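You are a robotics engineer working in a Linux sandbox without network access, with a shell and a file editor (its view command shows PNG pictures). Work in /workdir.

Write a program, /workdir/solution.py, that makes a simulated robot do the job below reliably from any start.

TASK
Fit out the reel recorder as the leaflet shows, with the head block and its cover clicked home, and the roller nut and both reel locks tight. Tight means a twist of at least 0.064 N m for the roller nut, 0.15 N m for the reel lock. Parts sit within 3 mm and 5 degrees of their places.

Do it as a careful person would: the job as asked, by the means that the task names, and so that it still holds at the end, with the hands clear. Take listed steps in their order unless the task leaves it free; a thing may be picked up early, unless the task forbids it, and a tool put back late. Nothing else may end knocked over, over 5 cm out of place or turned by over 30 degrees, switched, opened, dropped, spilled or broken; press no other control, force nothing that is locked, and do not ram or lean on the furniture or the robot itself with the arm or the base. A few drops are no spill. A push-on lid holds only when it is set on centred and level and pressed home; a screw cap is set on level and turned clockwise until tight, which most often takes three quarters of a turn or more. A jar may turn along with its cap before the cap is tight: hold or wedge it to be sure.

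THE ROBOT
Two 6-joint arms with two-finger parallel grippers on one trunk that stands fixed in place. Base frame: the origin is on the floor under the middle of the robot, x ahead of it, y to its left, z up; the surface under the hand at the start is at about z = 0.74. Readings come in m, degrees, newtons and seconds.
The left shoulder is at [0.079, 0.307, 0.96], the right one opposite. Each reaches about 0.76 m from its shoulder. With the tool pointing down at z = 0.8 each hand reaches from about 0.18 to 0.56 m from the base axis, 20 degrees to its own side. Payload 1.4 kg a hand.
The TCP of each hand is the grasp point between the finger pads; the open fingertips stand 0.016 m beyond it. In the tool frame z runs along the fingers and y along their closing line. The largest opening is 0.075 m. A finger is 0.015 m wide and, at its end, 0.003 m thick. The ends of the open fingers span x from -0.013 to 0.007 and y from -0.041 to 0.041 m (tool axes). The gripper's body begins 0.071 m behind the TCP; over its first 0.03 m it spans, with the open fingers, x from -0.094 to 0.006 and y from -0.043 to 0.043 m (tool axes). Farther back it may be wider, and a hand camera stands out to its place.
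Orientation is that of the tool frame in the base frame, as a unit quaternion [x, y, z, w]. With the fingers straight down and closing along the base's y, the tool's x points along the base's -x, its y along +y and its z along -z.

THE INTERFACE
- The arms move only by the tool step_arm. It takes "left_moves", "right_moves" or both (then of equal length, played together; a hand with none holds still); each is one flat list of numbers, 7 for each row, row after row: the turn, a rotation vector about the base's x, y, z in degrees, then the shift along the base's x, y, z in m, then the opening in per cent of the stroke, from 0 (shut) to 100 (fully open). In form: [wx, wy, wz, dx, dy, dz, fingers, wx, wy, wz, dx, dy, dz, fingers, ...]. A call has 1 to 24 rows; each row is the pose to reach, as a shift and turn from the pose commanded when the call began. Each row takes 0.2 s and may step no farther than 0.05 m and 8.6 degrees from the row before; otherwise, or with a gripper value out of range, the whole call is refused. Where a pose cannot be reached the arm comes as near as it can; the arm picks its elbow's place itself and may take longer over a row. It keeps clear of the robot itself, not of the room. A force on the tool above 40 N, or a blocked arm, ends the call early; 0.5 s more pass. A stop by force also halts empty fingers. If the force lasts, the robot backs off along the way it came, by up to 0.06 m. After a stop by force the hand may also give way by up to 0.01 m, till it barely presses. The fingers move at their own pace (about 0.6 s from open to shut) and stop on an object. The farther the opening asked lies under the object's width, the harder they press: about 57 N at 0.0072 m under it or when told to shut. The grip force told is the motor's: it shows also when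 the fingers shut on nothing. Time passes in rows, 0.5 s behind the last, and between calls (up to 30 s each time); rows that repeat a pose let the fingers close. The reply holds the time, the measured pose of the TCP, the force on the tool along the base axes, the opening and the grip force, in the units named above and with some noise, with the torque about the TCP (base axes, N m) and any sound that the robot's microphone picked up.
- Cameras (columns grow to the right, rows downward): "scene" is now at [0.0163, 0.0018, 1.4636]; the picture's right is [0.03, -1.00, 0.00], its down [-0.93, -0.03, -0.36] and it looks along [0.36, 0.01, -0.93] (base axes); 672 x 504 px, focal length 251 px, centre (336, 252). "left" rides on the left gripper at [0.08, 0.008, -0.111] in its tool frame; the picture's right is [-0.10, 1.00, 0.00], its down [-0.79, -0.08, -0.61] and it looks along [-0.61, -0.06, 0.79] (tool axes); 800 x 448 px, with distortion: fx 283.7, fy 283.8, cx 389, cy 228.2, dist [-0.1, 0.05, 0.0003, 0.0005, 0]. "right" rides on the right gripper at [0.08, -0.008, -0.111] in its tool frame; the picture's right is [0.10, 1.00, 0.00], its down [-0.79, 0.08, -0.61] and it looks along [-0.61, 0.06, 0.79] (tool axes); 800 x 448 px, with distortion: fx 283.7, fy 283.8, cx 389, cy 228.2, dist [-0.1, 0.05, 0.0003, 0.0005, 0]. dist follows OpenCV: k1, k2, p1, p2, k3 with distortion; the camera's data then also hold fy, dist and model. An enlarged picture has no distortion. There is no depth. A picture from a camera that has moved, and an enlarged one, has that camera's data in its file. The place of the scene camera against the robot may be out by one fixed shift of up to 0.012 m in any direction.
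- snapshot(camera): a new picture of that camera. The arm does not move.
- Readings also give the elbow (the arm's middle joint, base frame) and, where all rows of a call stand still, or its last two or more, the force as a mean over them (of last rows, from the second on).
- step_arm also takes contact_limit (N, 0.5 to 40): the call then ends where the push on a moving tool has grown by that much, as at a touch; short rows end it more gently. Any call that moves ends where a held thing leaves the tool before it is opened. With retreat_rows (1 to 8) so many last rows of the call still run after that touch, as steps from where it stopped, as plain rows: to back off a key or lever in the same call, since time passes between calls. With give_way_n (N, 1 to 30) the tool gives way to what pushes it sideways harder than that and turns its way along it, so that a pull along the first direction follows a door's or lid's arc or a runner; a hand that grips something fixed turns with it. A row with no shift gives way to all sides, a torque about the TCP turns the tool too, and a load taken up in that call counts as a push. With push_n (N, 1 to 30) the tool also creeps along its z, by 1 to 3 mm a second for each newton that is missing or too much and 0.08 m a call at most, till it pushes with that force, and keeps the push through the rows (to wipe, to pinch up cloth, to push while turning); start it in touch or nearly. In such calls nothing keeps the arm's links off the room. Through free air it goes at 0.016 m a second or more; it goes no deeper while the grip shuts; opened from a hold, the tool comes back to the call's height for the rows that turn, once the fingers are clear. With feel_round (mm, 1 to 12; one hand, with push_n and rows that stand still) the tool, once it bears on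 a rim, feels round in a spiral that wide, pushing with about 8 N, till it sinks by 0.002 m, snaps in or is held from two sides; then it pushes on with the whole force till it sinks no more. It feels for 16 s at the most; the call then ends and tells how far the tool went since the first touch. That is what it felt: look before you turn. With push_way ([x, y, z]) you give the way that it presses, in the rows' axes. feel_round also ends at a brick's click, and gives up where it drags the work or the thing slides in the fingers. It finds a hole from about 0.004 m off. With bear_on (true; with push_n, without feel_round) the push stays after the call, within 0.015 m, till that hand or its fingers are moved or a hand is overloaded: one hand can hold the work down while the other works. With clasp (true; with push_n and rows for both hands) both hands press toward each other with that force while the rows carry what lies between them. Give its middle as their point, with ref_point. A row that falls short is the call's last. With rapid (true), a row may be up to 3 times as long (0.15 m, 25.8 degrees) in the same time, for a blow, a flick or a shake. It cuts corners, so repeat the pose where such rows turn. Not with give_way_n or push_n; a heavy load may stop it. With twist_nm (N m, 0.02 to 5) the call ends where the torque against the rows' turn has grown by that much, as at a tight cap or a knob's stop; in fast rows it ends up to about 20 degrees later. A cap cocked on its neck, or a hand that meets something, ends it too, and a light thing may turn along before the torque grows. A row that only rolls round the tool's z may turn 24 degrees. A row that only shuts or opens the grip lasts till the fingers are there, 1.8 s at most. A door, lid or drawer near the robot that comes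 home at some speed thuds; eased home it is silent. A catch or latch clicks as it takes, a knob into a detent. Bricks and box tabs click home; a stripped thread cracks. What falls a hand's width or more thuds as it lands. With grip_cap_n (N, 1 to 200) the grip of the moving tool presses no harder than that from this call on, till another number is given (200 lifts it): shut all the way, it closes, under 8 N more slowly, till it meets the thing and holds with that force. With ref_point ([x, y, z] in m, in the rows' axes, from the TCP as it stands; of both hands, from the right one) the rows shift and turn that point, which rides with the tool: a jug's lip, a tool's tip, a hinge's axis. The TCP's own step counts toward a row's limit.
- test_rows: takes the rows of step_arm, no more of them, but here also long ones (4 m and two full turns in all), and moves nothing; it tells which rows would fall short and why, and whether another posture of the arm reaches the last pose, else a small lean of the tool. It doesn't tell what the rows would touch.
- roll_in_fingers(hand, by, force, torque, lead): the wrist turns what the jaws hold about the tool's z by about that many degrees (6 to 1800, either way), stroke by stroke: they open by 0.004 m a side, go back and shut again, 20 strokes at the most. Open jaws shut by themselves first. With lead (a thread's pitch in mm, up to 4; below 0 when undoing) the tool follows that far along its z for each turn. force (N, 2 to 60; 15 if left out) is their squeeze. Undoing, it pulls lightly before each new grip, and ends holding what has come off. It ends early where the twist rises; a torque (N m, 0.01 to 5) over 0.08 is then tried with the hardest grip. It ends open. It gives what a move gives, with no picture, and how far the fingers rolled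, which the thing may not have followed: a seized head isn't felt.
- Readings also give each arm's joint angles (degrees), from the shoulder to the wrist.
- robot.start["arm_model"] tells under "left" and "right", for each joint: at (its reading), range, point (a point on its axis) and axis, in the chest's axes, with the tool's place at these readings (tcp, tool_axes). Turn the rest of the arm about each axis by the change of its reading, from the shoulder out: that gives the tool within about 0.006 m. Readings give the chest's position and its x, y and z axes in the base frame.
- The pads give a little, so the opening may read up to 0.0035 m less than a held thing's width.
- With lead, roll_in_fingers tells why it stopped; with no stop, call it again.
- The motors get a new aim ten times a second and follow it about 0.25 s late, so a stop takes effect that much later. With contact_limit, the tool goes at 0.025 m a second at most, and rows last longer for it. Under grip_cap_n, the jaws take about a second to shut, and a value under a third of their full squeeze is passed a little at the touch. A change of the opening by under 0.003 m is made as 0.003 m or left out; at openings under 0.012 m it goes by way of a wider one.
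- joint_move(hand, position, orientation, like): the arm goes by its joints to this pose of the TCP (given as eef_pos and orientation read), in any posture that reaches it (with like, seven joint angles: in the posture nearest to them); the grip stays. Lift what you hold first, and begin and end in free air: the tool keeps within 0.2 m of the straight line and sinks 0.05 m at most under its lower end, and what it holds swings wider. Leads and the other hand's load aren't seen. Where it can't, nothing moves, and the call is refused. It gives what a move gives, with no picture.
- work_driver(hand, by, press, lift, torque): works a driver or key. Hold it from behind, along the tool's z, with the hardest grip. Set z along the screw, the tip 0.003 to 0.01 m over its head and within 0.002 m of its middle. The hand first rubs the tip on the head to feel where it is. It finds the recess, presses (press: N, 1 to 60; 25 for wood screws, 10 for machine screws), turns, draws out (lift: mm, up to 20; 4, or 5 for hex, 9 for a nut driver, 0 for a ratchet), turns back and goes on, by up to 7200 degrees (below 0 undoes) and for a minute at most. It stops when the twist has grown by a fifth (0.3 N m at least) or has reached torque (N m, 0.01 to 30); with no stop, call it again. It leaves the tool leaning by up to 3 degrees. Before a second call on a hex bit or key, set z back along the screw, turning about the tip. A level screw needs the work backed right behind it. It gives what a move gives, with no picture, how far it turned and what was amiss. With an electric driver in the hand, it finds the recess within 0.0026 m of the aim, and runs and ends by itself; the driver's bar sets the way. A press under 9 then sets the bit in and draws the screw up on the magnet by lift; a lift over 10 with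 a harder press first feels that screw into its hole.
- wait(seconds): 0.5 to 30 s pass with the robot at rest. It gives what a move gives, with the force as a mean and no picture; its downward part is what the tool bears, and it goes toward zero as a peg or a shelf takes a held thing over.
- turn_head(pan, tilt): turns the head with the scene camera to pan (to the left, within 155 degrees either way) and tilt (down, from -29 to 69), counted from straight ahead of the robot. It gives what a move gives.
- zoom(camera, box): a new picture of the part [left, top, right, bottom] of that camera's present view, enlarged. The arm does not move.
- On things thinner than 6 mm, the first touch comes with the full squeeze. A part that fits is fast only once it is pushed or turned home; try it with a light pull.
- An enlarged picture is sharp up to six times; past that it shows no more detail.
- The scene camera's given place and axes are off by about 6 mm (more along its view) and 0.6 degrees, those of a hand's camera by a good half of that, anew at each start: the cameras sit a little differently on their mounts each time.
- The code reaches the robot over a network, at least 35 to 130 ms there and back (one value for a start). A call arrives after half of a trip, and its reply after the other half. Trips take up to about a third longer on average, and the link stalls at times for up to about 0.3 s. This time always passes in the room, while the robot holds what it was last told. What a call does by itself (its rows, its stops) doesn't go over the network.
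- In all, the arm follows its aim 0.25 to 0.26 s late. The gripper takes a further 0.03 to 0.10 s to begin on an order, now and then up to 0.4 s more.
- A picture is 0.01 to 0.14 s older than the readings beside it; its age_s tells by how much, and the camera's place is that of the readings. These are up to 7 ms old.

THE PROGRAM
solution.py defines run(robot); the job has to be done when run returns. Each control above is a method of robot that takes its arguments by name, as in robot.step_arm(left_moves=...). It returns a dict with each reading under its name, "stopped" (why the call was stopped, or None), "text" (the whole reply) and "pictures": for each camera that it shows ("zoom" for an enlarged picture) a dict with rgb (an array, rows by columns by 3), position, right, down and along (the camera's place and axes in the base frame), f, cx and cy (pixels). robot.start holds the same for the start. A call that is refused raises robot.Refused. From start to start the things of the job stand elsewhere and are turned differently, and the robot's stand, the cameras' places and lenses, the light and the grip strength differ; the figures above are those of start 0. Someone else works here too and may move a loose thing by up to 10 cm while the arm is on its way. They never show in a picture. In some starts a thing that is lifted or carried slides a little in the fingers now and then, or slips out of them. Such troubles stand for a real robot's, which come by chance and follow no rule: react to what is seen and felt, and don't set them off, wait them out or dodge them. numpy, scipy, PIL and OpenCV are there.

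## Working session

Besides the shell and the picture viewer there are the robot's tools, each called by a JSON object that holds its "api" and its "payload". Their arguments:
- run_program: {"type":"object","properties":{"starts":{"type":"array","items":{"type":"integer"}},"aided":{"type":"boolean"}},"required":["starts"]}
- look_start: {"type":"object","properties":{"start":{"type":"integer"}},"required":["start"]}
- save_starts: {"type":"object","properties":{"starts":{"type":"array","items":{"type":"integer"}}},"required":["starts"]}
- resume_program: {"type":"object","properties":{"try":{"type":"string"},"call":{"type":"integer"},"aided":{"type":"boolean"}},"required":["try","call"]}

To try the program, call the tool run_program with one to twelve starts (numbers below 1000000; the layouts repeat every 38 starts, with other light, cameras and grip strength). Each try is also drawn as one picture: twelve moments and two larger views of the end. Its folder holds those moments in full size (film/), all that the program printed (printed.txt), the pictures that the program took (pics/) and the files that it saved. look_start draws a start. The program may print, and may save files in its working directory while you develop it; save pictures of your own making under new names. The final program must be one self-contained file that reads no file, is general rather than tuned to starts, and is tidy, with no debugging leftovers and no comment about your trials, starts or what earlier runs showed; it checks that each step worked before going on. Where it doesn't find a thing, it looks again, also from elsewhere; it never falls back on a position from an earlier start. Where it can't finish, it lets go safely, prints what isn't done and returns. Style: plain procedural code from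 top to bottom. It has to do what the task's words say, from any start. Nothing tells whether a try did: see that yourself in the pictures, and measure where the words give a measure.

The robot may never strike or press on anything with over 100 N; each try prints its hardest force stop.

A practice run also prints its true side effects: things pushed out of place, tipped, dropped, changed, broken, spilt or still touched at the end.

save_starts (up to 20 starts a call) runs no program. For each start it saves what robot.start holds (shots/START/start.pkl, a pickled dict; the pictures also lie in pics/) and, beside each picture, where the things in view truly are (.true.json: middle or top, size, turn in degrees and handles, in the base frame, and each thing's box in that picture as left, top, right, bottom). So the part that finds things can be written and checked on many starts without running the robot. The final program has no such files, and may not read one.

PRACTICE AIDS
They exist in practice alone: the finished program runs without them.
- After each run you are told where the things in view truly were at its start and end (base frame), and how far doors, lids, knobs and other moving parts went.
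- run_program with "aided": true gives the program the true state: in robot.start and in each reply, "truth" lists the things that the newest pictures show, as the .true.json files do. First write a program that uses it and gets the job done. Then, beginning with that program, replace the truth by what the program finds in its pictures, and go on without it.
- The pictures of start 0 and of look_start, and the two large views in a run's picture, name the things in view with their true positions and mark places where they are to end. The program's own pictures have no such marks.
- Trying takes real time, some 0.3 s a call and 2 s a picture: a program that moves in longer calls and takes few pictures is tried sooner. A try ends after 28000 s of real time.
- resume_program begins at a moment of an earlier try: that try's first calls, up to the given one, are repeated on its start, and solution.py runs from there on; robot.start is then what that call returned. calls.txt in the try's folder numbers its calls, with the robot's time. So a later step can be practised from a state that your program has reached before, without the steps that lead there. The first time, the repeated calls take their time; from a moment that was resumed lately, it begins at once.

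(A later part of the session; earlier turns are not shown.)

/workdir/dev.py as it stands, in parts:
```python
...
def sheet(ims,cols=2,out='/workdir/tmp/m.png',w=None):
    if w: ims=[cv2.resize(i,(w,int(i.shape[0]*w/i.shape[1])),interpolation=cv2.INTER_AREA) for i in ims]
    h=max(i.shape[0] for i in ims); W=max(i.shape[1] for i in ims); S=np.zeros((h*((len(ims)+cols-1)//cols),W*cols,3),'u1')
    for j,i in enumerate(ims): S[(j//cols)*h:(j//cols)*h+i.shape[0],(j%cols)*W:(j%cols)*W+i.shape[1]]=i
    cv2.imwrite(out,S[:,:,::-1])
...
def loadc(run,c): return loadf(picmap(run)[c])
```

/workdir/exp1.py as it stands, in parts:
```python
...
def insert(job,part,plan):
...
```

```bash
cd /workdir && cat src/i_handling.py src/j_job.py devlib.txt
```

```text
# ---------------------------------------------------------------- taking a part up and setting it down

def held_blockers(arm):
    return placed(plain_shape(arm.held.kind), inv(arm.mount) @ arm.holding, True) if arm.held else []


def see_lying(job, arm, part, reach):
    """Measures a part on the table from the hand above it."""
    kind, view = part.kind, look(job, arm)
    close = enlarge(job, arm.hand, view, apply(part.pose, box_corners(kind, reach + 0.004)))
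    blockers, guess = view.hand + placed(furniture(job), inv(view.pose)), inv(view.pose) @ part.pose
    yaws = np.arange(-9, 10, 3) * DEG if kind.period else (0.0,)
    flips = (0, math.pi) if kind.period > math.pi else (0,)
    fits = [fit_part(close, kind, guess @ turn("z", flip), [0.01, 0.01, 0.004, 0.015, 0.015, 0.06], blockers, reach, yaws) for flip in flips]
    fit = max(fits, key=lambda each: each.share)
    match = likeness(top_colour(close, kind, fit.pose), top_view(job, [view], 0.006).table, kind.colour)
    pose = view.pose @ fit.pose
    note("  lying", part.name, [round(each.share, 2) for each in fits], fit.count, "match", round(match, 2), tw(inv(part.pose) @ pose), "z", round(pose[2, 3], 4))  # DEV
    if fit.share < 0.5 or match < 0.02:
        return False
    part.pose = upright(*pose[:3, 3], heading(pose))
    return True


def see_held(job, arm, view):
    """Measures how the part lies in the fingers; looks farther round if it has slid."""
    kind = arm.held.kind
    close = enlarge(job, arm.hand, view, apply(held_pose(arm), box_corners(kind, 0.008)))
    guess, spread = inv(arm.mount) @ arm.holding, [0.003] * 3 + [0.05] * 3
    fit = fit_part(close, kind, guess, spread, view.hand, 0.003)
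    if fit.share < 0.7:
        for tip in (-20, -10, 0, 10, 20):
            other = fit_part(close, kind, inv(arm.mount) @ turn("y", tip * DEG) @ arm.holding, spread, view.hand, 0.01)
            fit = max(fit, other, key=lambda each: each.share - 0.05 * (each is other))
    note("  held", round(fit.share, 2), fit.count, tw(inv(guess) @ fit.pose))  # DEV
    if fit.share > 0.45:
        arm.holding = arm.mount @ fit.pose
    return fit.share > 0.45


def has_part(arm):
    """Whether the fingers are still as far apart as the part is wide."""
    return abs(arm.opening - arm.hold.width) < 0.005


def take_hold(job, arm, pose, hold, force):
    """Closes the fingers on a part that stands at this pose."""
    arm.hold = hold
    straight(job, arm, pose @ hold.tool, 0.008)
    settle(job, arm, pose, inv(hold.tool), (0.0015, 0.0015, 1.5 * DEG, hold.slack))
    arm.holding = inv(hold.tool)
    arm.holding[[0, 2], 3] = (inv(tool_pose(arm)) @ pose)[[0, 2], 3]
    grip(job, arm, 0, grip_cap_n=force)
    trace(job, arm, "gripped")  # DEV
    return has_part(arm)


def let_go(job, arm, rise=0.035):
    arm.held = None
    grip(job, arm, max(arm.hold.opening, arm.opening + 0.008))
    straight(job, arm, shift(0, 0, rise) @ tool_pose(arm), 0.012)
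    rest(job)


def pick_up(job, part, plan):
    """Takes a part from the table.  Where it is not found, or is lost, its place becomes unknown."""
    arm, hold, part.pose = plan.arm, plan.hold, plan.pose
    make_room(job, arm)
    arm.fingers = 100 * hold.opening / STROKE
    travel(job, arm, shift(0, 0, 0.05) @ part.pose @ hold.tool)
    rest(job)
    for reach in (0.02, 0.005):
        if not see_lying(job, arm, part, reach):
            part.pose = None
            return False
        if abs(wrap(heading(part.pose) - heading(plan.pose))) > 30 * DEG:
            return False
        if reach > 0.01:
            above = shift(0, 0, part.kind.height - part.kind.low + 0.005) @ part.pose
            straight(job, arm, above @ hold.tool)
            settle(job, arm, above, inv(hold.tool), (0.002, 0.003, 1.5 * DEG, hold.slack))
    lying, part.pose = part.pose, None
    if take_hold(job, arm, lying, hold, 30):
        arm.held = part
        straight(job, arm, shift(0, 0, 0.025) @ tool_pose(arm))
        rest(job)
        if has_part(arm) and see_held(job, arm, look(job, arm)):
            return True
        straight(job, arm, shift(0, 0, -0.025) @ tool_pose(arm))
    let_go(job, arm)
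    return False


def set_down(job, arm, spot):
    """Stands the held part on the table."""
    part = arm.held
    travel(job, arm, shift(0, 0, 0.02) @ spot @ inv(arm.holding))
    rest(job)
    if has_part(arm):
        see_held(job, arm, look(job, arm))
        straight(job, arm, shift(0, 0, -0.004) @ spot @ inv(arm.holding), 0.005, down=1.5)
        part.pose = upright(*held_pose(arm)[:2, 3], job.table, heading(held_pose(arm)))
    let_go(job, arm)


# ---------------------------------------------------------------- putting a part on its pin

def feel_for_pin(job, arm, top, first, steps):
    """Lowers the part onto the pin's top, and rubs it to and fro, a little farther out each time, till it sinks."""
    slopes = jacobian(arm, arm.angles, top[:3, 3])[:3]
    across, slant = slopes[:, 0] / norm(slopes[:, 0]), slopes[:2, 1] / slopes[2, 1]
    out = np.array([across[1], -across[0], 0])
    settle(job, arm, shift(*slant * 0.004, 0.004) @ shift(*out * first) @ top, arm.holding, (0.0007, 0.002, 1.2 * DEG, arm.hold.slack / 2), slant)
    start = arm.angles + [0, (top[2, 3] - 0.001 - held_pose(arm)[2, 3]) / slopes[2, 1], 0, 0, 0, 0]
    follow(job, arm, [start], 0.003)
    start[1], drag, ahead, touch = max(start[1], arm.angles[1]), 1.0, 0.0, None
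    for step in range(-1, steps):
        side, miss = (0 if step < 0 else (-1) ** step), (top - held_pose(arm))[:3, 3]
        ahead += np.clip(miss @ out + first + 0.0009 * step, 0, 0.0015) * (step > 0)
        aim, sense = start.copy(), np.array([side, 1, 0, np.sign(slopes[:, 3] @ out) * (ahead > 0), 0, 0])
        aim[0] = arm.angles[0] + abs(side) * (miss @ across + side * 0.0038) / norm(slopes[:, 0])
        aim[3] += ahead / (slopes[:, 3] @ out)
        aim[1] -= (aim[3] - start[3]) * slopes[2, 3] / slopes[2, 1]
        aim += bearing(arm, start, side * drag * across - [0, 0, 3]) + lead_for(start, sense)
        send(job, arm, list(np.linspace(arm.aim, aim, 6)[1:]) + [aim] * 2)
        off = (held_pose(arm) - top)[:3, 3]
        note("  feel", step, "out %.1f across %.1f h %.1f drag %.1f" % (off @ out / MM, off @ across / MM, off[2] / MM, drag))  # DEV
        if touch is None:
            touch, start[1] = off[2], arm.angles[1]
        if off[2] < max(-0.0035, touch - 0.0025):
            return True
        if side:
            drag = float(np.clip(drag + 400 * (0.0035 - side * off @ across), 0, 3))
    return False


def press_home(job, arm, part, seat, least=14):
    """Slides the held part down its pin and presses it on, harder and harder, till it is down or clicks."""
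    goal = shift(0, 0, THREAD_TURNS * part.lead) @ seat
    goal = goal @ turn("z", heading(inv(goal) @ held_pose(arm)) * part.kind.round) @ inv(arm.holding)
    job.clicked = False
    straight(job, arm, goal, 0.004, down=2)
    angles = within_reach(arm, goal, LEAST_BEND / 2)
    if part.clicks:
        arm.fingers = 0.0
        send(job, arm, [arm.aim] * 3, grip_cap_n=200)
    for force in (6,) if part.lead else (8, 14, 20, 26, 32, 38, 44):
        done = press(job, arm, angles, force)
        note("  press", force, tw(inv(goal @ arm.holding) @ held_pose(arm)), job.clicked)  # DEV
        if not done or (job.clicked if part.clicks else force >= least and (tool_pose(arm) - goal)[2, 3] < 0.002):
            break
    press(job, arm, angles, 0)
    part.clicked = part.clicked or job.clicked
    rest(job)


def see_seat(job, arm, view, spin, reach=0.0):
    """Where the seat lies by the deck in this picture, which also goes into the calibration if it was searched for."""
    fit = sight_deck(job, view, reach, held_blockers(arm))
    if fit and reach:
        calibrate(job, arm, view, fit)
    return view.pose @ fit.pose @ spin if fit else None


def bring_over_seat(job, arm, part):
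    """Carries the part to above its pin; gives the seat as it is to be taken, in the recorder's frame and as seen."""
    for attempt in range(2):
        seats, unlike = seat_options(job, part)
        costs = pose_costs(job, arm, seats @ arm.hold.tool, arm.hold.opening, obstacles(job, part), 0.035) + unlike
        spin = inv(job.recorder) @ seats[costs.argmin()]
        make_room(job, arm)
        travel(job, arm, job.recorder @ shift(0, 0, part.pin - spin[2, 3] + 0.025) @ spin @ inv(arm.holding))
        rest(job)
        view = look(job, arm)
        if not has_part(arm) or not see_held(job, arm, view):
            return spin, None
        seat = see_seat(job, arm, view, spin, 0.015)
        if seat is not None:
            return spin, seat
        if attempt == 0:
            follow_recorder(job)
    return spin, job.recorder @ spin


def put_on(job, arm, part):
    """Gets the held part onto its pin and presses it down."""
    spin, seat = bring_over_seat(job, arm, part)
    if seat is None:
        return False
    rise = part.pin - part.seat[2, 3]
    for attempt, (first, steps) in enumerate(((-0.0003, 3), (-0.002, 6), (-0.004, 10), (0.0, 7), (-0.002, 6))):
        straight(job, arm, seat @ shift(0, 0, rise + 0.006) @ inv(arm.holding), 0.008)
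        rest(job)
        view = look(job, arm)
        if not has_part(arm) or attempt == 0 and not see_held(job, arm, view):
            return False
        seen = see_seat(job, arm, view, spin)
        seat = seat if seen is None else seen
        sank = feel_for_pin(job, arm, seat @ shift(0, 0, rise), first, steps)
        for pressed in (False, True)[sank:]:
            if pressed:
                press_home(job, arm, part, seat)
            view = look(job, arm)
            see_held(job, arm, view)
            seen = see_seat(job, arm, view, spin)
            lying = inv(seat if seen is None else seen) @ held_pose(arm)
            note("ENTRY", part.name, attempt, sank, pressed, tw(lying), "over top", round((lying[2, 3] - rise) / MM, 1))  # DEV
            if lying[2, 3] > rise - 0.003:
                break
            if pressed and norm(lying[:2, 3]) < 0.005:
                part.seat = spin @ turn("z", heading(lying) * part.kind.round)
                return True
        ray = (held_pose(arm) - view.pose)[:3, 3]
        arm.holding = inv(tool_pose(arm)) @ shift(*ray * np.clip(rise - lying[2, 3], -0.004, 0.004) / ray[2]) @ held_pose(arm)
    return False


def see_fitted(job, arm, part):
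    """Where a part that was let go stands against its seat, and where the seat is; None if it is not on its pin."""
    view, rise = look(job, arm), part.pin - part.seat[2, 3]
    seat = inv(view.pose) @ job.recorder @ part.seat
    part.seated = False
    others = placed(deck_shape(job), inv(view.pose) @ job.recorder, True)
    deck = sight_deck(job, view, 0.01, placed(plain_shape(part.kind), seat @ shift(0, 0, THREAD_TURNS * part.lead / 2), True))
    seat, play = (deck.pose @ part.seat, 0.0003) if deck else (seat, 0.002)
    close = enlarge(job, arm.hand, view, apply(view.pose @ seat, box_corners(part.kind, 0.012)))
    fits = [refine([close], part.kind.shape, seat @ shift(0, 0, height), [play, play, 0.004, 0.02, 0.02, 0.1 if part.kind.period else 1e-4],
                   view.hand + others, (4, 3, 2, 1.5, 1, 0.6, 0.4)) for height in np.arange(0, rise + 0.001, 0.0025)]
    fit = max(fits, key=lambda each: each.share)
    note("FITTED", part.name, round(fit.share, 2), fit.count, tw(inv(seat) @ fit.pose), part.clicked)  # DEV
    part.seated = fit.share > 0.4
    return SimpleNamespace(seat=view.pose @ seat, height=(inv(seat) @ fit.pose)[2, 3]) if part.seated else None


def press_again(job, arm, part, seen):
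    """Takes a part that is not home by the same hold, and presses it harder."""
    if take_hold(job, arm, seen.seat @ shift(0, 0, seen.height), arm.hold, 30):
        press_home(job, arm, part, seen.seat, 26)
    let_go(job, arm)


# ---------------------------------------------------------------- screwing

def swing(job, arm, axis, tool, first, last, drop=0.0, **options):
    """Turns the tool round an upright axis from one heading to another."""
    shares = np.linspace(0, 1, int(abs(first - last) / (5 * DEG)) + 2)[1:]
    poses = np.array([shift(0, 0, -drop * share) @ axis @ turn("z", first + (last - first) * share) @ tool for share in shares])
    return follow(job, arm, within_reach(arm, poses, LEAST_BEND / 2), **options)


def screw_down(job, part):
    """Turns a nut down stroke by stroke, till a fresh grip cannot turn it with well over the twist asked for."""
    plan = plan_strokes(job, part)
    if plan is None:
        return False
    arm, hold, first, last = plan.arm, plan.hold, plan.first, plan.first - plan.span
    note("STROKES", arm.hand, round(hold.pitch / DEG), round(plan.span / DEG), round(plan.cost, 1))  # DEV
    make_room(job, arm)
    arm.fingers = 100 * hold.opening / STROKE
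    travel(job, arm, job.recorder @ part.seat @ shift(0, 0, 0.03) @ turn("z", first) @ hold.tool)
    rest(job)
    seen = see_fitted(job, arm, part)
    if seen is None:
        return False
    turned, stalls = 0.0, 0
    while stalls < 2 and turned < (THREAD_TURNS + 2.5) * 2 * math.pi:
        axis = upright(*seen.seat[:3, 3], heading(seen.seat)) @ shift(0, 0, max(0.0, seen.height - part.lead * turned / (2 * math.pi)))
        if not take_hold(job, arm, axis @ turn("z", first), hold, 25):
            break
        begin = first + wrap(heading(inv(axis) @ tool_pose(arm) @ inv(hold.tool)) - first)
        free = swing(job, arm, axis, hold.tool, begin, last, part.lead * plan.span / (2 * math.pi), down=2, twist_nm=1.5 * part.torque)
        end = (first + last) / 2 + wrap(heading(inv(axis) @ tool_pose(arm) @ inv(hold.tool)) - (first + last) / 2)
        turned += begin - end
        stalls = 0 if free else stalls + 1 if begin - end < 20 * DEG else 1
        note("  stroke", free, "turned %.0f total %.0f" % ((begin - end) / DEG, turned / DEG), job.reply[arm.hand + "_ft_torque"], job.reply["stopped"])  # DEV
        grip(job, arm, hold.opening - 0.004)
        if stalls < 2:
            swing(job, arm, axis, hold.tool, end, first)
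    let_go(job, arm)
    seen = see_fitted(job, arm, part)
    return stalls >= 2 and seen is not None and seen.height < 0.0025


# ---------------------------------------------------------------- the job

def set_up(robot):
    job = SimpleNamespace(robot=robot, reply=robot.start, arms=[make_arm(robot.start, hand) for hand in HANDS], table=TABLE_HEIGHT,
                          recorder=None, leaflet=None, scene_fix=np.eye(4), calibration=np.zeros(21), clicked=False)
    job.parts = [SimpleNamespace(name=name, kind=KINDS[name], seat=shift(*np.array(seat) * MM), pin=pin * MM, lead=lead * MM, torque=torque,
                                 clicks=name.startswith("head"), pose=None, seated=False, clicked=False, done=False)
                 for name, seat, pin, lead, torque in STEPS]
    for arm in job.arms:
        fit_mount(arm, prepare(robot.start["pictures"][arm.hand]))
    return job


def choose_twin(job, part):
    """Of two like parts, takes for this seat the one that makes both moves easier."""
    twin = next((other for other in loose_parts(job) if other is not part and other.kind is part.kind and other.pose is not None), None)
    if twin:
        before = plan_move(job, part).cost + plan_move(job, twin).cost
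        part.pose, twin.pose = twin.pose, part.pose
        if plan_move(job, part).cost + plan_move(job, twin).cost > before:
            part.pose, twin.pose = twin.pose, part.pose


def bring(job, part):
    """One go at getting a part from the table onto its pin; gives the arm that did it."""
    if part.pose is None and not find_again(job, part):
        return None
    choose_twin(job, part)
    plan = plan_move(job, part)
    note("PLAN", part.name, plan.arm.hand, round(plan.hold.pitch / DEG), round(plan.cost, 1), plan.stop is not None, "call", job.robot.n)  # DEV
    if not np.isfinite(plan.cost) or not pick_up(job, part, plan):
        return None
    if plan.stop is not None:
        set_down(job, plan.arm, plan.stop)
    elif put_on(job, plan.arm, part):
        let_go(job, plan.arm)
        return plan.arm
    else:
        put_back(job, plan.arm, plan.pose)
    return None


def put_back(job, arm, spot):
    if has_part(arm):
        set_down(job, arm, upright(*spot[:2, 3], job.table, heading(spot)))
    else:
        let_go(job, arm)


def make_fast(job, arm, part):
    """Screws a part on its pin tight, or sees to it that it is home."""
    if part.lead:
        part.seated = True
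        return any(part.seated and screw_down(job, part) for _ in range(3))
    for attempt in range(3):
        seen = see_fitted(job, arm, part)
        if seen is None or seen.height < 0.0015 * (attempt + 1) and (part.clicked or not part.clicks):
            return seen is not None
        if attempt < 2:
            press_again(job, arm, part, seen)
    return False


def install(job, part):
    for _ in range(7):
        arm = bring(job, part)
        if arm and make_fast(job, arm, part):
            return True
        if part.seated:
            break
    return False


def do_steps(job):
    if not survey_furniture(job) or not calibrate_arms(job):
        print("The recorder or its leaflet was not found.")
        return
    survey_parts(job, job.parts)
    corners = [part.pose[:2, 3] for part in job.parts if part.pose is not None]
    job.ground = ConvexHull(np.vstack(corners + [recorder_body(job)[0].points[:, :2]])).equations
    for part in job.parts:
        part.done = install(job, part)
        report(job, part)  # DEV
        if not part.done:
            return


def run(robot):
    robot = Counter(robot)  # DEV
    job = set_up(robot)
    do_steps(job)
    for arm in job.arms:
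        park(job, arm)
    undone = [part.name for part in job.parts if not part.done]
    print("Not done: " + ", ".join(undone) if undone else "All parts are fitted.")

import time, pickle, os
np.set_printoptions(precision=2,suppress=True,linewidth=200)
_LOG=[None]
def tw(M):
    t=to_twist(M); return np.r_[t[:3]*1000,t[3:]/DEG]
def note(*a):
    if os.environ.get('NOTE_STDOUT'): print(*a); return
    if _LOG[0] is None: _LOG[0]=open('log.txt','w',buffering=1)
    print(*a,file=_LOG[0])
def trace(job,arm,tag,n=0,options=None):
    r=job.reply; h=arm.hand; p=tool_pose(arm)
    extra=''
    extra=' '.join(l for l in r['text'].split('\n') if not l.startswith(('left_','right_','chest','head pan','clock','left joints','right joints','stops so')))[:420]
    note(f"[{getattr(job.robot,'n',0)} t{r['clock']:.0f} {h[0]} {tag}{n}] p {p[:3,3]*1000} lag {(arm.aim-arm.angles)/DEG} F {r[h+'_ft_force']} op {arm.opening*1000:.1f}",options or '',extra)
class Counter:
    def __init__(s,robot): s.r=robot; s.n=0; s.pics=0; s.start=robot.start; s.Refused=robot.Refused; s.truth=robot.start.get('truth')
    def __getattr__(s,name):
        f=getattr(s.r,name)
        def g(**k):
            s.n+=1; r=f(**k)
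            if r.get('pictures'): s.pics+=1; note(f'  pic {s.pics} (call {s.n})',name,k)
            if r.get('truth'): s.truth=r['truth']
            return r
        return g
NAMES={'rubber pinch roller':'pinch roller','red tape reel':'red reel','empty blue reel':'blue reel'}
def true_things(truth):
    out=[]
    for t in truth:
        n=NAMES.get(t['name'],t['name'])
        if n in KINDS:
            P=upright(*t['centre'][:2],t['foot_top_z'][0],t['yaw']*DEG)
            if n=='head block': P=P@shift(0,0.001,0)
            out.append((n,P))
    return out
def aided_job(robot,start,truth):
    job=SimpleNamespace(robot=robot,reply=start,arms=[make_arm(start,h) for h in HANDS],table=0.74,sightings=[],calibration=np.zeros(21),parts=[],clicked=False,scene_fix=np.eye(4))
    rec=[t for t in truth if t['name']=='reel recorder'][0]
    job.surveyed=np.array([*rec['centre'][:2],rec['yaw']*DEG]); job.recorder=upright(*rec['centre'][:2],0.81,rec['yaw']*DEG)
    job.leaflet=upright(rec['centre'][0]+0.215,rec['centre'][1],0.74,-math.pi/2)
    T=true_things(truth)
    for name,seat,pin,lead,torque in STEPS:
        S=shift(*np.array(seat)*MM); c=[i for i,t in enumerate(T) if t[0]==name]
        P=T.pop(min(c,key=lambda i:norm((T[i][1]-job.recorder@S)[:2,3])))[1] if c else None
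        job.parts.append(SimpleNamespace(name=name,kind=KINDS[name],seat=S,pin=pin*MM,lead=lead*MM,torque=torque,pose=P,seated=False,clicks=name.startswith('head'),clicked=False,done=False))
    pts=[p.pose[:2,3] for p in job.parts if p.pose is not None]+list(apply(job.recorder,rectangle(0,0,153,112,0)*MM)[:,:2])
    job.ground=ConvexHull(pts).equations
    return job

def report(job,part):
    note('STEP',part.name,part.done,'call',job.robot.n,'t',job.reply['clock'],'cpu',round(time.process_time()))
    try: pickle.dump({k:v for k,v in vars(job).items() if k not in('robot','reply')},open(f'job_{job.robot.n}.pkl','wb'))
    except Exception as e: note('pickle',e)
```

```bash
cd /workdir && cat lg.sh mp.py dev.py; ls runs | tail -20; ./lg.sh 13_40 'CALIB|PLAN|ENTRY|FITTED|STROKES|STEP|lying|held|deck|feel|press' | cut -c1-200 | head -150
```

```text
#!/bin/bash
# lg.sh RUN_START [pattern]
d=$(ls -d /workdir/runs/$(printf %03d $((10#${1%_*})))_start${1#*_})
grep -E "${2:-^[A-Z]|^found|lying}" $d/log.txt | sed 's/np.float64//g' | cut -c1-${W:-170}
"""mp.py RUN COLS W call...  -> pictures of those calls"""
import sys; from dev import *
d=rundir(sys.argv[1]); m=picmap(sys.argv[1]); cs=[]
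for a in sys.argv[4:]:
    if '-' in a: lo,hi=map(int,a.split('-')); cs+=[c for c in sorted(m) if lo<=c<=hi]
    else: cs.append(int(a))
ims=[]
for c in cs:
    im=cv2.imread(m[c])[:,:,::-1].copy(); cv2.putText(im,str(c),(5,25),0,0.9,(255,0,255),2); ims.append(im)
sheet(ims,int(sys.argv[2]),w=int(sys.argv[3])); print(cs)
import sys,glob,json,pickle,time
sys.path.insert(0,'/workdir')
from core import *
np.set_printoptions(precision=2,suppress=True,linewidth=200)
def rundir(run):
    a=str(run).split('_'); return sorted(glob.glob(f'/workdir/runs/{int(a[0]):03d}_start'+(a[1] if len(a)>1 else '*')))[0]
def loadf(f):
    c=json.load(open(f[:-4]+'.json')); c['rgb']=cv2.imread(f)[:,:,::-1].copy(); v=prepare(c); v.raw=c['rgb']; v.file=f; return v
def load(run,n): return loadf(glob.glob(f'{rundir(run)}/pics/{n:03d}_*.png')[0])
def draw(view,shape,pose,blockers=(),im=None,col=(255,0,0),sp=3):
    im=np.clip(view.rgb,0,255).astype('u1') if im is None else im
    e=outline(view,shape,pose,blockers,sp)
    for u,n in zip(e.spots,e.normals): cv2.circle(im,(int(u[0]*16),int(u[1]*16)),10,col,-1,cv2.LINE_AA,4)
    return im
def sheet(ims,cols=2,out='/workdir/tmp/m.png',w=None):
    if w: ims=[cv2.resize(i,(w,int(i.shape[0]*w/i.shape[1])),interpolation=cv2.INTER_AREA) for i in ims]
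    h=max(i.shape[0] for i in ims); W=max(i.shape[1] for i in ims); S=np.zeros((h*((len(ims)+cols-1)//cols),W*cols,3),'u1')
    for j,i in enumerate(ims): S[(j//cols)*h:(j//cols)*h+i.shape[0],(j%cols)*W:(j%cols)*W+i.shape[1]]=i
    cv2.imwrite(out,S[:,:,::-1])
def tw(M):
    t=to_twist(M); return np.r_[t[:3]*1000,t[3:]/DEG]
def readpose(r,h): return frame(Rotation.from_quat(r[h+'_orientation']).as_matrix(),r[h+'_eef_pos'])
def picmap(run):
    d=rundir(run); files=[f for f in sorted(glob.glob(d+'/pics/*.png'),key=lambda f:int(f.split('/')[-1].split('_')[0])) if '/000_' not in f]
    calls=[int(l.split()[0]) for l in open(d+'/calls.txt') if l.split()[-1] in('snapshot','zoom')]
    return dict(zip(calls[::-1],files[::-1]))
def loadc(run,c): return loadf(picmap(run)[c])
010_start13
011_start10
011_start16
011_start8
012_start38
012_start39
012_start40
012_start43
012_start44
012_start45
012_start46
012_start50
012_start54
012_start55
012_start56
012_start57
013_start40
013_start49
013_start51
013_start54
  deck 0.94 364 [ 6.3  -3.84 -2.19  0.6  -1.89 -1.53] [0.13 0.08 0.18 0.16 0.12 0.06]
  deck 0.93 403 [ 0.34 -0.05  0.94 -0.29 -0.62  0.4 ] [0.14 0.08 0.17 0.12 0.11 0.05]
  deck 0.95 296 [ 3.42  0.09  0.36  0.73 -0.22 -0.27] [0.19 0.12 0.23 0.16 0.12 0.08]
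  deck 0.84 361 [-1.2   4.07  1.32  0.57  0.36  0.5 ] [0.12 0.08 0.18 0.15 0.11 0.07]
CALIB left [ 0.18 -0.64  1.35  1.23 -1.02 -1.14] [ 0.09 -0.07  3.15] 1.0 [352.98  21.86 810.    -0.    -0.   -90.15]
  deck 0.94 358 [-8.77  7.2  -0.94  1.2   1.2   3.16] [0.12 0.09 0.21 0.19 0.14 0.06]
  deck 0.9 344 [-0.09 -1.29  0.11 -0.46 -0.23  0.24] [0.11 0.12 0.22 0.21 0.14 0.07]
  deck 0.91 319 [ 1.66  5.23 -0.55  0.76 -0.02 -0.42] [0.13 0.1  0.16 0.14 0.11 0.07]
  deck 0.82 353 [-3.57 -0.75  0.55 -0.31  0.52  0.23] [0.12 0.12 0.24 0.18 0.13 0.09]
CALIB right [-0.26 -0.4   1.13  0.84 -0.16  2.21] [-0.01  0.27  2.91] 0.97 [354.11  21.61 810.     0.     0.   -89.58]
PLAN guide roller left 0 1.2 False call 44
  lying guide roller [(0.91)] 159 match 0.24 [-2.28  5.03  0.83  0.34 -0.41  0.  ] z 0.7408
  lying guide roller [(0.86)] 291 match 0.06 [-0.47  0.22 -0.    0.78 -0.13  0.  ] z 0.7408
  held 0.9 212 [-0.21 -0.29  1.04  0.55 -0.09 -0.  ]
  held 0.91 214 [ 0.07  0.11  0.22  0.07  0.13 -0.  ]
  deck 0.96 314 [ 0.41 -2.34 -0.96 -0.29 -0.05 -0.16] [0.14 0.11 0.34 0.26 0.13 0.06]
  held 0.94 213 [ 0.04  0.06  0.09 -0.18 -0.32  0.  ]
  deck 0.98 310 [ 0.13 -1.63 -0.84 -0.15  0.07 -0.17] [0.13 0.1  0.31 0.25 0.12 0.05]
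  feel -1 out 1.2 across 1.0 h 1.0 drag 1.0
  feel 0 out 0.8 across 4.2 h 1.0 drag 1.0
  feel 1 out 0.9 across -0.6 h 1.1 drag 0.7
  feel 2 out 1.1 across 4.9 h 1.1 drag 1.9
  held 0.89 213 [-0.02  0.02  0.02  0.15  0.08 -0.  ]
  deck 0.97 317 [-1.86  0.6  -0.82  0.01  0.17  0.16] [0.13 0.09 0.29 0.23 0.12 0.05]
ENTRY guide roller 0 False False [ 2.49 -1.34 21.14  0.26 -0.29  1.29] over top 1.1
  deck 0.98 308 [ 0.66 -2.13  0.22 -0.2  -0.02 -0.22] [0.14 0.1  0.31 0.25 0.12 0.06]
  feel -1 out -2.2 across -0.1 h -0.7 drag 1.0
  feel 0 out -2.2 across 4.1 h -1.0 drag 1.0
  feel 1 out -1.8 across -1.1 h -0.9 drag 0.7
  feel 2 out -1.7 across 3.9 h -0.9 drag 1.7
  feel 3 out -0.9 across -5.4 h -1.2 drag 1.6
  feel 4 out -0.9 across 0.7 h -0.9 drag 0.8
  feel 5 out -0.3 across -2.8 h -0.8 drag 1.9
  held 0.92 215 [ 0.15  0.75  1.15  0.25 -0.23 -0.  ]
  deck 0.98 306 [ 1.62 -1.62  0.02 -0.16 -0.19 -0.16] [0.13 0.1  0.28 0.23 0.12 0.05]
ENTRY guide roller 1 False False [-2.44  1.9  21.08  0.97  0.18  2.5 ] over top 1.1
  deck 0.98 305 [-1.05 -0.51  0.35 -0.08  0.1   0.03] [0.14 0.1  0.31 0.24 0.12 0.06]
  feel -1 out -4.3 across 0.3 h -1.0 drag 1.0
  feel 0 out -4.7 across 4.2 h -1.0 drag 1.0
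  feel 1 out -4.1 across 0.9 h -0.9 drag 0.7
  feel 2 out -4.0 across 4.9 h -1.2 drag 2.5
  feel 3 out -3.1 across -6.4 h -1.1 drag 1.9
  feel 4 out -2.8 across 0.6 h -1.0 drag 0.8
  feel 5 out -2.5 across -3.2 h -1.1 drag 2.0
  feel 6 out -1.9 across 5.1 h -1.1 drag 2.1
  feel 7 out -1.1 across 0.8 h -1.2 drag 1.4
  feel 8 out -1.1 across 5.6 h -1.1 drag 3.0
  feel 9 out 1.1 across -3.8 h -1.4 drag 2.2
  held 0.93 215 [ 0.1   0.72  1.05  0.1  -0.05 -0.  ]
  deck 0.99 297 [ 2.14 -1.7   0.5  -0.1  -0.3  -0.16] [0.14 0.1  0.36 0.28 0.13 0.05]
ENTRY guide roller 2 False False [-1.27  0.22 20.79  0.7  -1.06 -1.84] over top 0.8
  deck 0.98 303 [-1.05 -0.23  0.24 -0.19 -0.04  0.22] [0.14 0.1  0.33 0.25 0.12 0.06]
  feel -1 out -0.6 across -0.2 h -3.4 drag 1.0
  feel 0 out -0.8 across 2.1 h -5.2 drag 1.0
  press 8 [-0.12  0.31 -0.89  0.31  0.04  0.07] False
  press 14 [ 0.05  0.65 -1.48  0.37  0.04  0.08] False
  held 0.88 214 [-0.11  0.39  0.7  -0.48  0.91  0.  ]
  deck 0.97 289 [-0.36 -1.07  0.25 -0.2  -0.01 -0.03] [0.15 0.09 0.4  0.29 0.12 0.05]
ENTRY guide roller 3 True True [ 0.09  0.48  0.9  -0.27  1.02  0.55] over top -19.1
  deck 0.98 253 [-0.47 -0.43  0.57 -0.08  0.    0.01] [0.18 0.11 0.3  0.24 0.14 0.07]
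FITTED guide roller 0.91 233 [-0.03  0.33  0.63  0.16  0.31  0.  ] False
STEP guide roller True call 131 t 185.1 cpu 15
PLAN guide roller right 0 1.2 False call 131
  lying guide roller [(0.89)] 159 match 0.7 [ 1.07  6.48  1.28 -0.17  0.05  0.  ] z 0.7413
  lying guide roller [(0.9)] 288 match 0.26 [-2.45  0.45 -0.86  0.31  0.32 -0.  ] z 0.7404
  held 0.85 209 [ 0.12 -0.63 -1.    0.15  0.26  0.  ]
  held 0.94 213 [-0.04  0.17  0.32  0.26 -0.04 -0.  ]
  deck 0.92 264 [-0.52 -3.41  0.39 -0.45  0.08  0.21] [0.21 0.11 0.66 0.45 0.21 0.07]
  held 0.92 211 [-0.05  0.13  0.14  0.21  0.44 -0.  ]
  deck 0.92 240 [ 0.47 -0.09 -1.2  -0.54  0.04  0.01] [0.24 0.12 0.57 0.35 0.26 0.07]
  feel -1 out -0.3 across 1.0 h -4.2 drag 1.0
  press 8 [0.05 0.08 0.15 0.62 0.05 0.14] False
  press 14 [ 0.59  0.2  -0.65  0.58  0.08  0.2 ] False
  held 0.9 212 [-0.09 -0.17  0.04 -0.57  0.5  -0.  ]
  deck 0.99 206 [ 0.58 -0.08  0.89 -0.01 -0.56 -0.13] [0.38 0.09 0.67 0.3  0.56 0.06]
ENTRY guide roller 0 True True [ 0.51  0.23 -1.63 -0.18 -0.24  2.34] over top -21.6
  deck 0.99 190 [-0.16 -1.29  1.78  0.13 -0.1   0.01] [0.32 0.1  0.66 0.41 0.36 0.08]
FITTED guide roller 0.92 232 [ 0.13  0.5  -0.8   0.45  0.94 -0.  ] False
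STEP guide roller True call 169 t 230.4 cpu 17
PLAN head block left 6 1.9 False call 169
  lying head block [(1.0), (0.83)] 342 match 0.88 [ 2.53 -0.39  2.    0.51  0.33 -0.3 ] z 0.742
  lying head block [(0.98), (0.8)] 593 match 0.96 [-0.28 -0.75  0.09 -0.07  0.46  0.12] z 0.7421
  held 0.93 432 [0.05 0.14 0.24 0.04 0.98 0.82]
  held 0.99 432 [ 0.01 -0.01 -0.02 -0.32 -0.79 -0.8 ]
  deck 0.89 411 [-1.66  0.52 -0.31 -0.32 -0.09  0.18] [0.13 0.09 0.16 0.13 0.09 0.05]
  held 0.97 445 [-0.06 -0.15  0.13 -0.09  0.18  0.17]
  deck 0.87 436 [-2.17  1.12 -0.07 -0.11 -0.01  0.28] [0.12 0.08 0.12 0.09 0.08 0.05]
  feel -1 out -1.2 across -0.9 h -4.1 drag 1.0
  press 8 [-0.56 -1.38  0.77 -0.5   0.22  0.05] False
  press 14 [-0.98 -1.5   0.37 -0.54  0.26  0.06] False
  press 20 [-1.65 -2.31 -1.51 -0.61  0.39  0.09] True
  held 0.97 433 [-0.07  0.16 -0.14  0.1   0.15  0.15]
  deck 0.89 420 [-1.13  0.72  1.11 -0.23 -0.03  0.03] [0.12 0.09 0.16 0.13 0.07 0.05]
ENTRY head block 0 True True [-0.39 -0.23  0.53 -0.02  0.11  0.42] over top -11.5
  deck 0.9 413 [-1.21  0.6   0.93 -0.13 -0.12  0.1 ] [0.14 0.09 0.17 0.13 0.1  0.05]
FITTED head block 0.98 520 [-0.35 -0.43  1.29 -0.15 -0.03 -0.08] True
STEP head block True call 209 t 281.3 cpu 20
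PLAN head cover right 0 1.8 False call 209
  lying head cover [(0.94)] 323 match 0.79 [-0.77  8.42 -2.21  0.08  0.34 -0.13] z 0.7378
  lying head cover [(0.94)] 466 match 0.97 [-2.07 -0.13 -0.02  0.5   0.84 -0.36] z 0.7378
  held 0.91 396 [0.97 0.41 0.58 0.58 0.4  0.1 ]
  held 0.87 399 [0.03 0.06 0.05 0.09 0.34 0.06]
  deck 0.87 210 [ 1.14  0.06  0.65 -0.12  0.08 -0.29] [0.15 0.12 0.35 0.24 0.21 0.1 ]
  held 0.81 399 [-0.17 -0.02  0.41 -0.02  1.25 -0.04]
  deck 0.81 221 [ 0.77 -0.12 -0.44 -0.43  0.61 -0.31] [0.14 0.14 0.4  0.18 0.23 0.1 ]
  feel -1 out -2.3 across 0.9 h -7.2 drag 1.0
  press 8 [-3.87  3.32  5.24  0.53  0.87 -0.31] False
  press 14 [-3.84  3.5   4.34  0.12  1.15 -0.1 ] False
  press 20 [-4.65  4.45  3.05  0.22  1.35  0.  ] False
  press 26 [-6.45  6.3  -1.36  0.64  1.91  0.04] False
  press 32 [-7.26  6.78 -3.21  0.82  2.11 -0.01] False
  press 38 [-3.74  3.77  5.31  0.04  1.19 -0.02] False
  held 0.92 393 [ 0.13 -0.05 -0.42 -0.17 -1.61 -0.05]
  deck 0.8 246 [-0.22  0.1   0.32 -0.54  0.22 -0.19] [0.12 0.14 0.28 0.16 0.15 0.09]
ENTRY head cover 0 True True [-5.29  4.24  5.19 -0.28 -0.8  -0.22] over top -19.3
  deck 0.85 229 [-0.06 -0.75  1.13 -0.54 -0.12  0.13] [0.14 0.17 0.31 0.18 0.17 0.11]
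  feel -1 out -7.5 across 0.7 h -14.7 drag 1.0
  press 8 [-5.58  4.81  8.4   0.77  0.95 -0.22] False
  press 14 [-5.49  5.15  7.33  0.87  0.97 -0.21] False
  press 20 [-6.76  5.54  3.91  1.14  1.42 -0.17] False
  press 26 [-8.71  8.06 -0.29  1.55  2.1   0.02] False
  press 32 [-6.24  4.69  8.74  0.72  1.33 -0.06] False
  held 0.83 379 [ 3.    0.02 -3.54 -0.65 -0.73 -0.17]
  deck 0.78 241 [-0.56  0.18  0.53 -0.56  0.08 -0.08] [0.12 0.15 0.3  0.16 0.17 0.09]
ENTRY head cover 1 True True [-4.72  5.92  5.57  0.15  0.82 -0.13] over top -18.9
  deck 0.85 220 [ 1.57 -0.24  0.84 -0.66 -0.08 -0.19] [0.19 0.17 0.33 0.16 0.2  0.1 ]
  feel -1 out -6.8 across 1.8 h -14.3 drag 1.0
  press 8 [-4.56  4.5   7.79  0.64  1.15  0.06] False
  press 14 [-4.39  5.14  6.81  0.79  1.19  0.14] False
  press 20 [-5.06  6.    4.56  1.    1.4   0.18] False
  press 26 [-7.3   7.71  0.24  1.37  2.05  0.14] False
  press 32 [-4.29  4.91  8.71  0.64  1.18  0.14] False
  held 0.89 378 [ 2.64  0.18 -4.44 -0.17 -2.36 -0.15]
  deck 0.82 233 [ 0.3   0.14  0.1  -0.4   0.23 -0.28] [0.16 0.15 0.29 0.15 0.18 0.09]
ENTRY head cover 2 True True [-4.18  5.71  5.8   0.71 -0.79 -0.04] over top -18.7
  deck 0.82 223 [ 0.45 -1.66  1.14 -0.39 -0.18  0.03] [0.19 0.17 0.31 0.17 0.19 0.09]
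  feel -1 out -4.7 across 0.5 h -13.8 drag 1.0
  press 8 [-3.15  2.57  8.41  0.35  0.76 -0.22] False
  press 14 [-3.36  2.8   7.52  0.43  0.8  -0.26] False
  press 20 [-4.37  4.1   5.18  0.69  1.12 -0.2 ] False
  press 26 [-6.42  5.63 -0.02  1.1   1.79 -0.18] False
  press 32 [-3.64  2.72  9.02  0.23  0.96 -0.16] False
  held 0.88 380 [ 2.45  0.23 -3.43 -0.11 -0.26 -0.18]
  deck 0.85 222 [-0.29 -0.03  0.36 -0.39  0.1  -0.12] [0.15 0.15 0.28 0.15 0.18 0.08]
ENTRY head cover 3 True True [-3.07  5.    6.22  0.2   1.05 -0.29] over top -18.3
  deck 0.84 235 [ 1.64 -0.45  1.72 -0.44  0.22 -0.21] [0.14 0.14 0.32 0.16 0.18 0.09]
  feel -1 out -6.0 across 1.8 h -15.2 drag 1.0
  press 8 [-4.01  3.71  7.14  0.25  1.07  0.21] False
  press 14 [-4.16  4.41  6.15  0.3   1.18  0.22] False
  press 20 [-4.21  5.27  4.57  0.5   1.32  0.24] False
```

```bash
cd /workdir && nproc && for s in 49 51 54; do echo == $s; W=150 ./lg.sh 13_$s 'PLAN|ENTRY|lying|held|pic.*zoom' | tail -n +13 | head -34; done
```

```text
2
== 49
PLAN guide roller right 6 2.2 False call 45
  pic 24 (call 49) zoom {'camera': 'right', 'box': [259, 84, 533, 237]}
  lying guide roller [(0.67)] 150 match 0.55 [ 0.3   2.22 -5.15  0.03  0.05  0.  ] z 0.7349
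  pic 26 (call 52) zoom {'camera': 'right', 'box': [308, 138, 482, 235]}
  lying guide roller [(0.59)] 285 match 0.27 [-1.08 -1.65 -0.93  0.29 -0.21 -0.  ] z 0.7339
  pic 28 (call 66) zoom {'camera': 'right', 'box': [306, 154, 477, 250]}
  held 0.74 228 [ 0.61  0.2   0.79  4.02  0.41 -0.  ]
  pic 30 (call 70) zoom {'camera': 'right', 'box': [308, 155, 478, 251]}
  held 0.73 227 [-0.05  0.21  0.23  0.1   0.1  -0.  ]
  pic 32 (call 74) zoom {'camera': 'right', 'box': [307, 155, 478, 251]}
  held 0.73 228 [ 0.01  0.02  0.03 -0.01  0.06 -0.  ]
  pic 34 (call 84) zoom {'camera': 'right', 'box': [308, 155, 478, 251]}
  held 0.77 216 [ -0.32  -1.53   6.61 -23.34   0.09  -0.22]
ENTRY guide roller 0 True True [  1.32  11.29  -3.25 -20.1   -0.19  -0.27] over top -23.3
  pic 37 (call 104) zoom {'camera': 'right', 'box': [306, 163, 480, 261]}
  held 0.91 244 [-0.04  0.61  2.37 -4.79 -0.82 -0.  ]
ENTRY guide roller 1 True True [  5.4   13.28   3.14 -11.41  -1.02   0.57] over top -16.9
  pic 40 (call 125) zoom {'camera': 'right', 'box': [303, 162, 482, 262]}
  held 0.89 240 [ 0.32 -1.83 -4.44 -2.55 -0.29 -0.  ]
ENTRY guide roller 2 True True [  4.69  13.43   2.32 -14.6   -0.06   2.61] over top -17.7
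  pic 43 (call 150) zoom {'camera': 'right', 'box': [305, 164, 480, 262]}
  held 0.89 245 [ 0.21 -1.01 -4.38 -0.   -0.2   0.  ]
ENTRY guide roller 3 True True [  4.63  13.37   2.23 -14.5   -0.27   2.63] over top -17.8
  pic 46 (call 175) zoom {'camera': 'right', 'box': [304, 164, 480, 262]}
  held 0.89 243 [ 0.19 -1.03 -4.39 -0.16  0.37 -0.  ]
ENTRY guide roller 4 True True [  4.65  13.36   2.29 -14.59   0.07   2.58] over top -17.7
  pic 48 (call 181) zoom {'camera': 'right', 'box': [305, 164, 480, 262]}
  held 0.95 246 [ 0.24 -0.2  -3.97  2.66 -0.33  0.  ]
PLAN guide roller right 6 2.2 False call 189
  pic 50 (call 193) zoom {'camera': 'right', 'box': [258, 59, 542, 218]}
  lying guide roller [(0.0)] 143 match 0.0 [ 0.  0.  0.  0. -0.  0.] z 0.74
  pic 52 (call 196) zoom {'camera': 'scene', 'box': [456, 299, 654, 448]}
  pic 53 (call 197) zoom {'camera': 'scene', 'box': [305, 284, 482, 417]}
  pic 54 (call 198) zoom {'camera': 'scene', 'box': [160, 262, 339, 397]}
== 51
PLAN guide roller right 0 1.2 False call 44
  pic 24 (call 48) zoom {'camera': 'right', 'box': [274, 103, 530, 246]}
  lying guide roller [(0.05)] 148 match 0.01 [ 19.15 -11.57  -0.47  -0.02   0.04  -0.  ] z 0.7395
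  pic 26 (call 51) zoom {'camera': 'scene', 'box': [436, 288, 602, 413]}
  pic 27 (call 52) zoom {'camera': 'scene', 'box': [310, 276, 458, 386]}
  pic 28 (call 53) zoom {'camera': 'scene', 'box': [188, 257, 339, 369]}
  pic 29 (call 54) zoom {'camera': 'scene', 'box': [76, 236, 235, 356]}
  pic 30 (call 55) zoom {'camera': 'scene', 'box': [433, 225, 572, 329]}
  pic 31 (call 56) zoom {'camera': 'scene', 'box': [320, 212, 455, 313]}
  pic 32 (call 57) zoom {'camera': 'scene', 'box': [216, 199, 351, 299]}
  pic 33 (call 58) zoom {'camera': 'scene', 'box': [121, 186, 256, 287]}
  pic 34 (call 59) zoom {'camera': 'scene', 'box': [423, 172, 557, 272]}
  pic 35 (call 60) zoom {'camera': 'scene', 'box': [323, 161, 457, 261]}
  pic 36 (call 61) zoom {'camera': 'scene', 'box': [231, 150, 366, 251]}
  pic 37 (call 62) zoom {'camera': 'scene', 'box': [147, 140, 281, 241]}
PLAN guide roller right 0 1.2 False call 62
  pic 39 (call 66) zoom {'camera': 'right', 'box': [271, 104, 526, 246]}
  lying guide roller [(0.06)] 136 match 0.01 [ 20.08 -19.54   0.07   0.01   0.01   0.  ] z 0.7401
  pic 41 (call 69) zoom {'camera': 'scene', 'box': [436, 288, 602, 413]}
  pic 42 (call 70) zoom {'camera': 'scene', 'box': [310, 276, 458, 386]}
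  pic 43 (call 71) zoom {'camera': 'scene', 'box': [188, 257, 339, 369]}
  pic 44 (call 72) zoom {'camera': 'scene', 'box': [76, 236, 235, 356]}
  pic 45 (call 73) zoom {'camera': 'scene', 'box': [433, 225, 572, 329]}
  pic 46 (call 74) zoom {'camera': 'scene', 'box': [320, 212, 455, 313]}
  pic 47 (call 75) zoom {'camera': 'scene', 'box': [216, 199, 351, 299]}
  pic 48 (call 76) zoom {'camera': 'scene', 'box': [121, 186, 256, 287]}
  pic 49 (call 77) zoom {'camera': 'scene', 'box': [423, 172, 557, 272]}
  pic 50 (call 78) zoom {'camera': 'scene', 'box': [323, 161, 457, 261]}
  pic 51 (call 79) zoom {'camera': 'scene', 'box': [231, 150, 366, 251]}
  pic 52 (call 80) zoom {'camera': 'scene', 'box': [147, 140, 281, 241]}
PLAN guide roller right 0 1.2 False call 80
  pic 54 (call 84) zoom {'camera': 'right', 'box': [274, 107, 528, 249]}
  lying guide roller [(0.08)] 124 match 0.01 [ 22.9  -21.26   0.25   0.02  -0.     0.  ] z 0.7402
  pic 56 (call 87) zoom {'camera': 'scene', 'box': [436, 288, 602, 413]}
== 54
PLAN guide roller left 0 1.1 False call 44
  pic 24 (call 48) zoom {'camera': 'left', 'box': [257, 95, 519, 241]}
  lying guide roller [(0.93)] 158 match 0.51 [ 3.06  7.96  0.01  0.3  -0.25 -0.  ] z 0.74
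  pic 26 (call 52) zoom {'camera': 'left', 'box': [304, 141, 478, 239]}
  lying guide roller [(0.84)] 281 match 0.09 [ 0.86 -0.34 -0.54  0.87  0.52  0.  ] z 0.7395
  pic 28 (call 58) zoom {'camera': 'left', 'box': [300, 159, 478, 258]}
  held 0.88 213 [-0.06 -0.1  -0.65  0.68 -0.45 -0.  ]
  pic 30 (call 62) zoom {'camera': 'left', 'box': [300, 159, 477, 258]}
  held 0.86 215 [-0.    0.18  0.25  0.35  0.64  0.  ]
  pic 32 (call 66) zoom {'camera': 'left', 'box': [300, 158, 478, 258]}
  held 0.88 215 [ 0.09  0.09  0.14 -0.18 -0.68  0.  ]
  pic 34 (call 74) zoom {'camera': 'left', 'box': [300, 159, 477, 258]}
  held 0.94 216 [ 0.    0.08  0.05  0.41 -0.11 -0.  ]
ENTRY guide roller 0 False False [ 0.95 -0.8  21.4   0.07 -0.85  1.77] over top 1.4
  pic 37 (call 90) zoom {'camera': 'left', 'box': [301, 159, 476, 257]}
  held 0.89 217 [-0.01  0.82  1.32 -0.49  0.76  0.  ]
ENTRY guide roller 1 True True [-0.16  1.06  1.04 -0.17  1.14  1.33] over top -19.0
  pic 39 (call 95) zoom {'camera': 'left', 'box': [299, 126, 480, 227]}
PLAN guide roller right 0 2.3 False call 95
  pic 41 (call 100) zoom {'camera': 'right', 'box': [268, 93, 538, 244]}
  lying guide roller [(0.85)] 153 match 0.09 [ 1.26 -0.08 -4.93 -0.18 -0.18 -0.  ] z 0.7351
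  pic 43 (call 106) zoom {'camera': 'right', 'box': [311, 140, 490, 241]}
  lying guide roller [(0.87)] 300 match 0.0 [ 0.49  2.51  6.18 -0.18 -0.1   0.  ] z 0.7412
  pic 45 (call 110) zoom {'camera': 'scene', 'box': [458, 292, 672, 452]}
  pic 46 (call 111) zoom {'camera': 'scene', 'box': [300, 282, 491, 426]}
  pic 47 (call 112) zoom {'camera': 'scene', 'box': [139, 265, 333, 410]}
  pic 48 (call 113) zoom {'camera': 'scene', 'box': [0, 243, 209, 400]}
  pic 49 (call 114) zoom {'camera': 'scene', 'box': [453, 211, 632, 346]}
  pic 50 (call 115) zoom {'camera': 'scene', 'box': [315, 204, 478, 327]}
  pic 51 (call 116) zoom {'camera': 'scene', 'box': [176, 191, 342, 315]}
  pic 52 (call 117) zoom {'camera': 'scene', 'box': [44, 174, 222, 308]}
  pic 53 (call 118) zoom {'camera': 'scene', 'box': [447, 150, 602, 266]}
  pic 54 (call 119) zoom {'camera': 'scene', 'box': [326, 145, 469, 252]}
  pic 55 (call 120) zoom {'camera': 'scene', 'box': [204, 135, 349, 243]}
```

```bash
cd /workdir && cat > tmp/cr.py <<'EOF'
import sys; sys.path.insert(0,'/workdir')
from dev import *
ims=[]
for a in sys.argv[2:]:
    run,c=a.split(':'); v=loadc(run,int(c)); im=v.raw[:,176:624].copy(); cv2.putText(im,a,(5,25),0,0.7,(255,0,255),2); ims.append(im)
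sheet(ims,int(sys.argv[1]))
EOF
python3 tmp/cr.py 4 13_49:52 13_49:66 13_49:74 13_54:52 13_54:66 13_54:106 13_54:100 13_40:66 2>&1 | tail -3; grep zoom runs/013_start40/log.txt | sed -n 13,24p | cut -c1-60
```

```text
  pic 24 (call 48) zoom {'camera': 'left', 'box': [242, 91, 
  pic 26 (call 51) zoom {'camera': 'left', 'box': [294, 143,
  pic 28 (call 58) zoom {'camera': 'left', 'box': [289, 156,
  pic 30 (call 62) zoom {'camera': 'left', 'box': [288, 158,
  pic 32 (call 66) zoom {'camera': 'left', 'box': [288, 158,
  pic 34 (call 77) zoom {'camera': 'left', 'box': [288, 158,
  pic 37 (call 93) zoom {'camera': 'left', 'box': [289, 158,
  pic 40 (call 112) zoom {'camera': 'left', 'box': [289, 158
  pic 43 (call 126) zoom {'camera': 'left', 'box': [288, 158
  pic 45 (call 131) zoom {'camera': 'left', 'box': [288, 127
  pic 47 (call 136) zoom {'camera': 'right', 'box': [260, 91
  pic 49 (call 139) zoom {'camera': 'right', 'box': [310, 13
```

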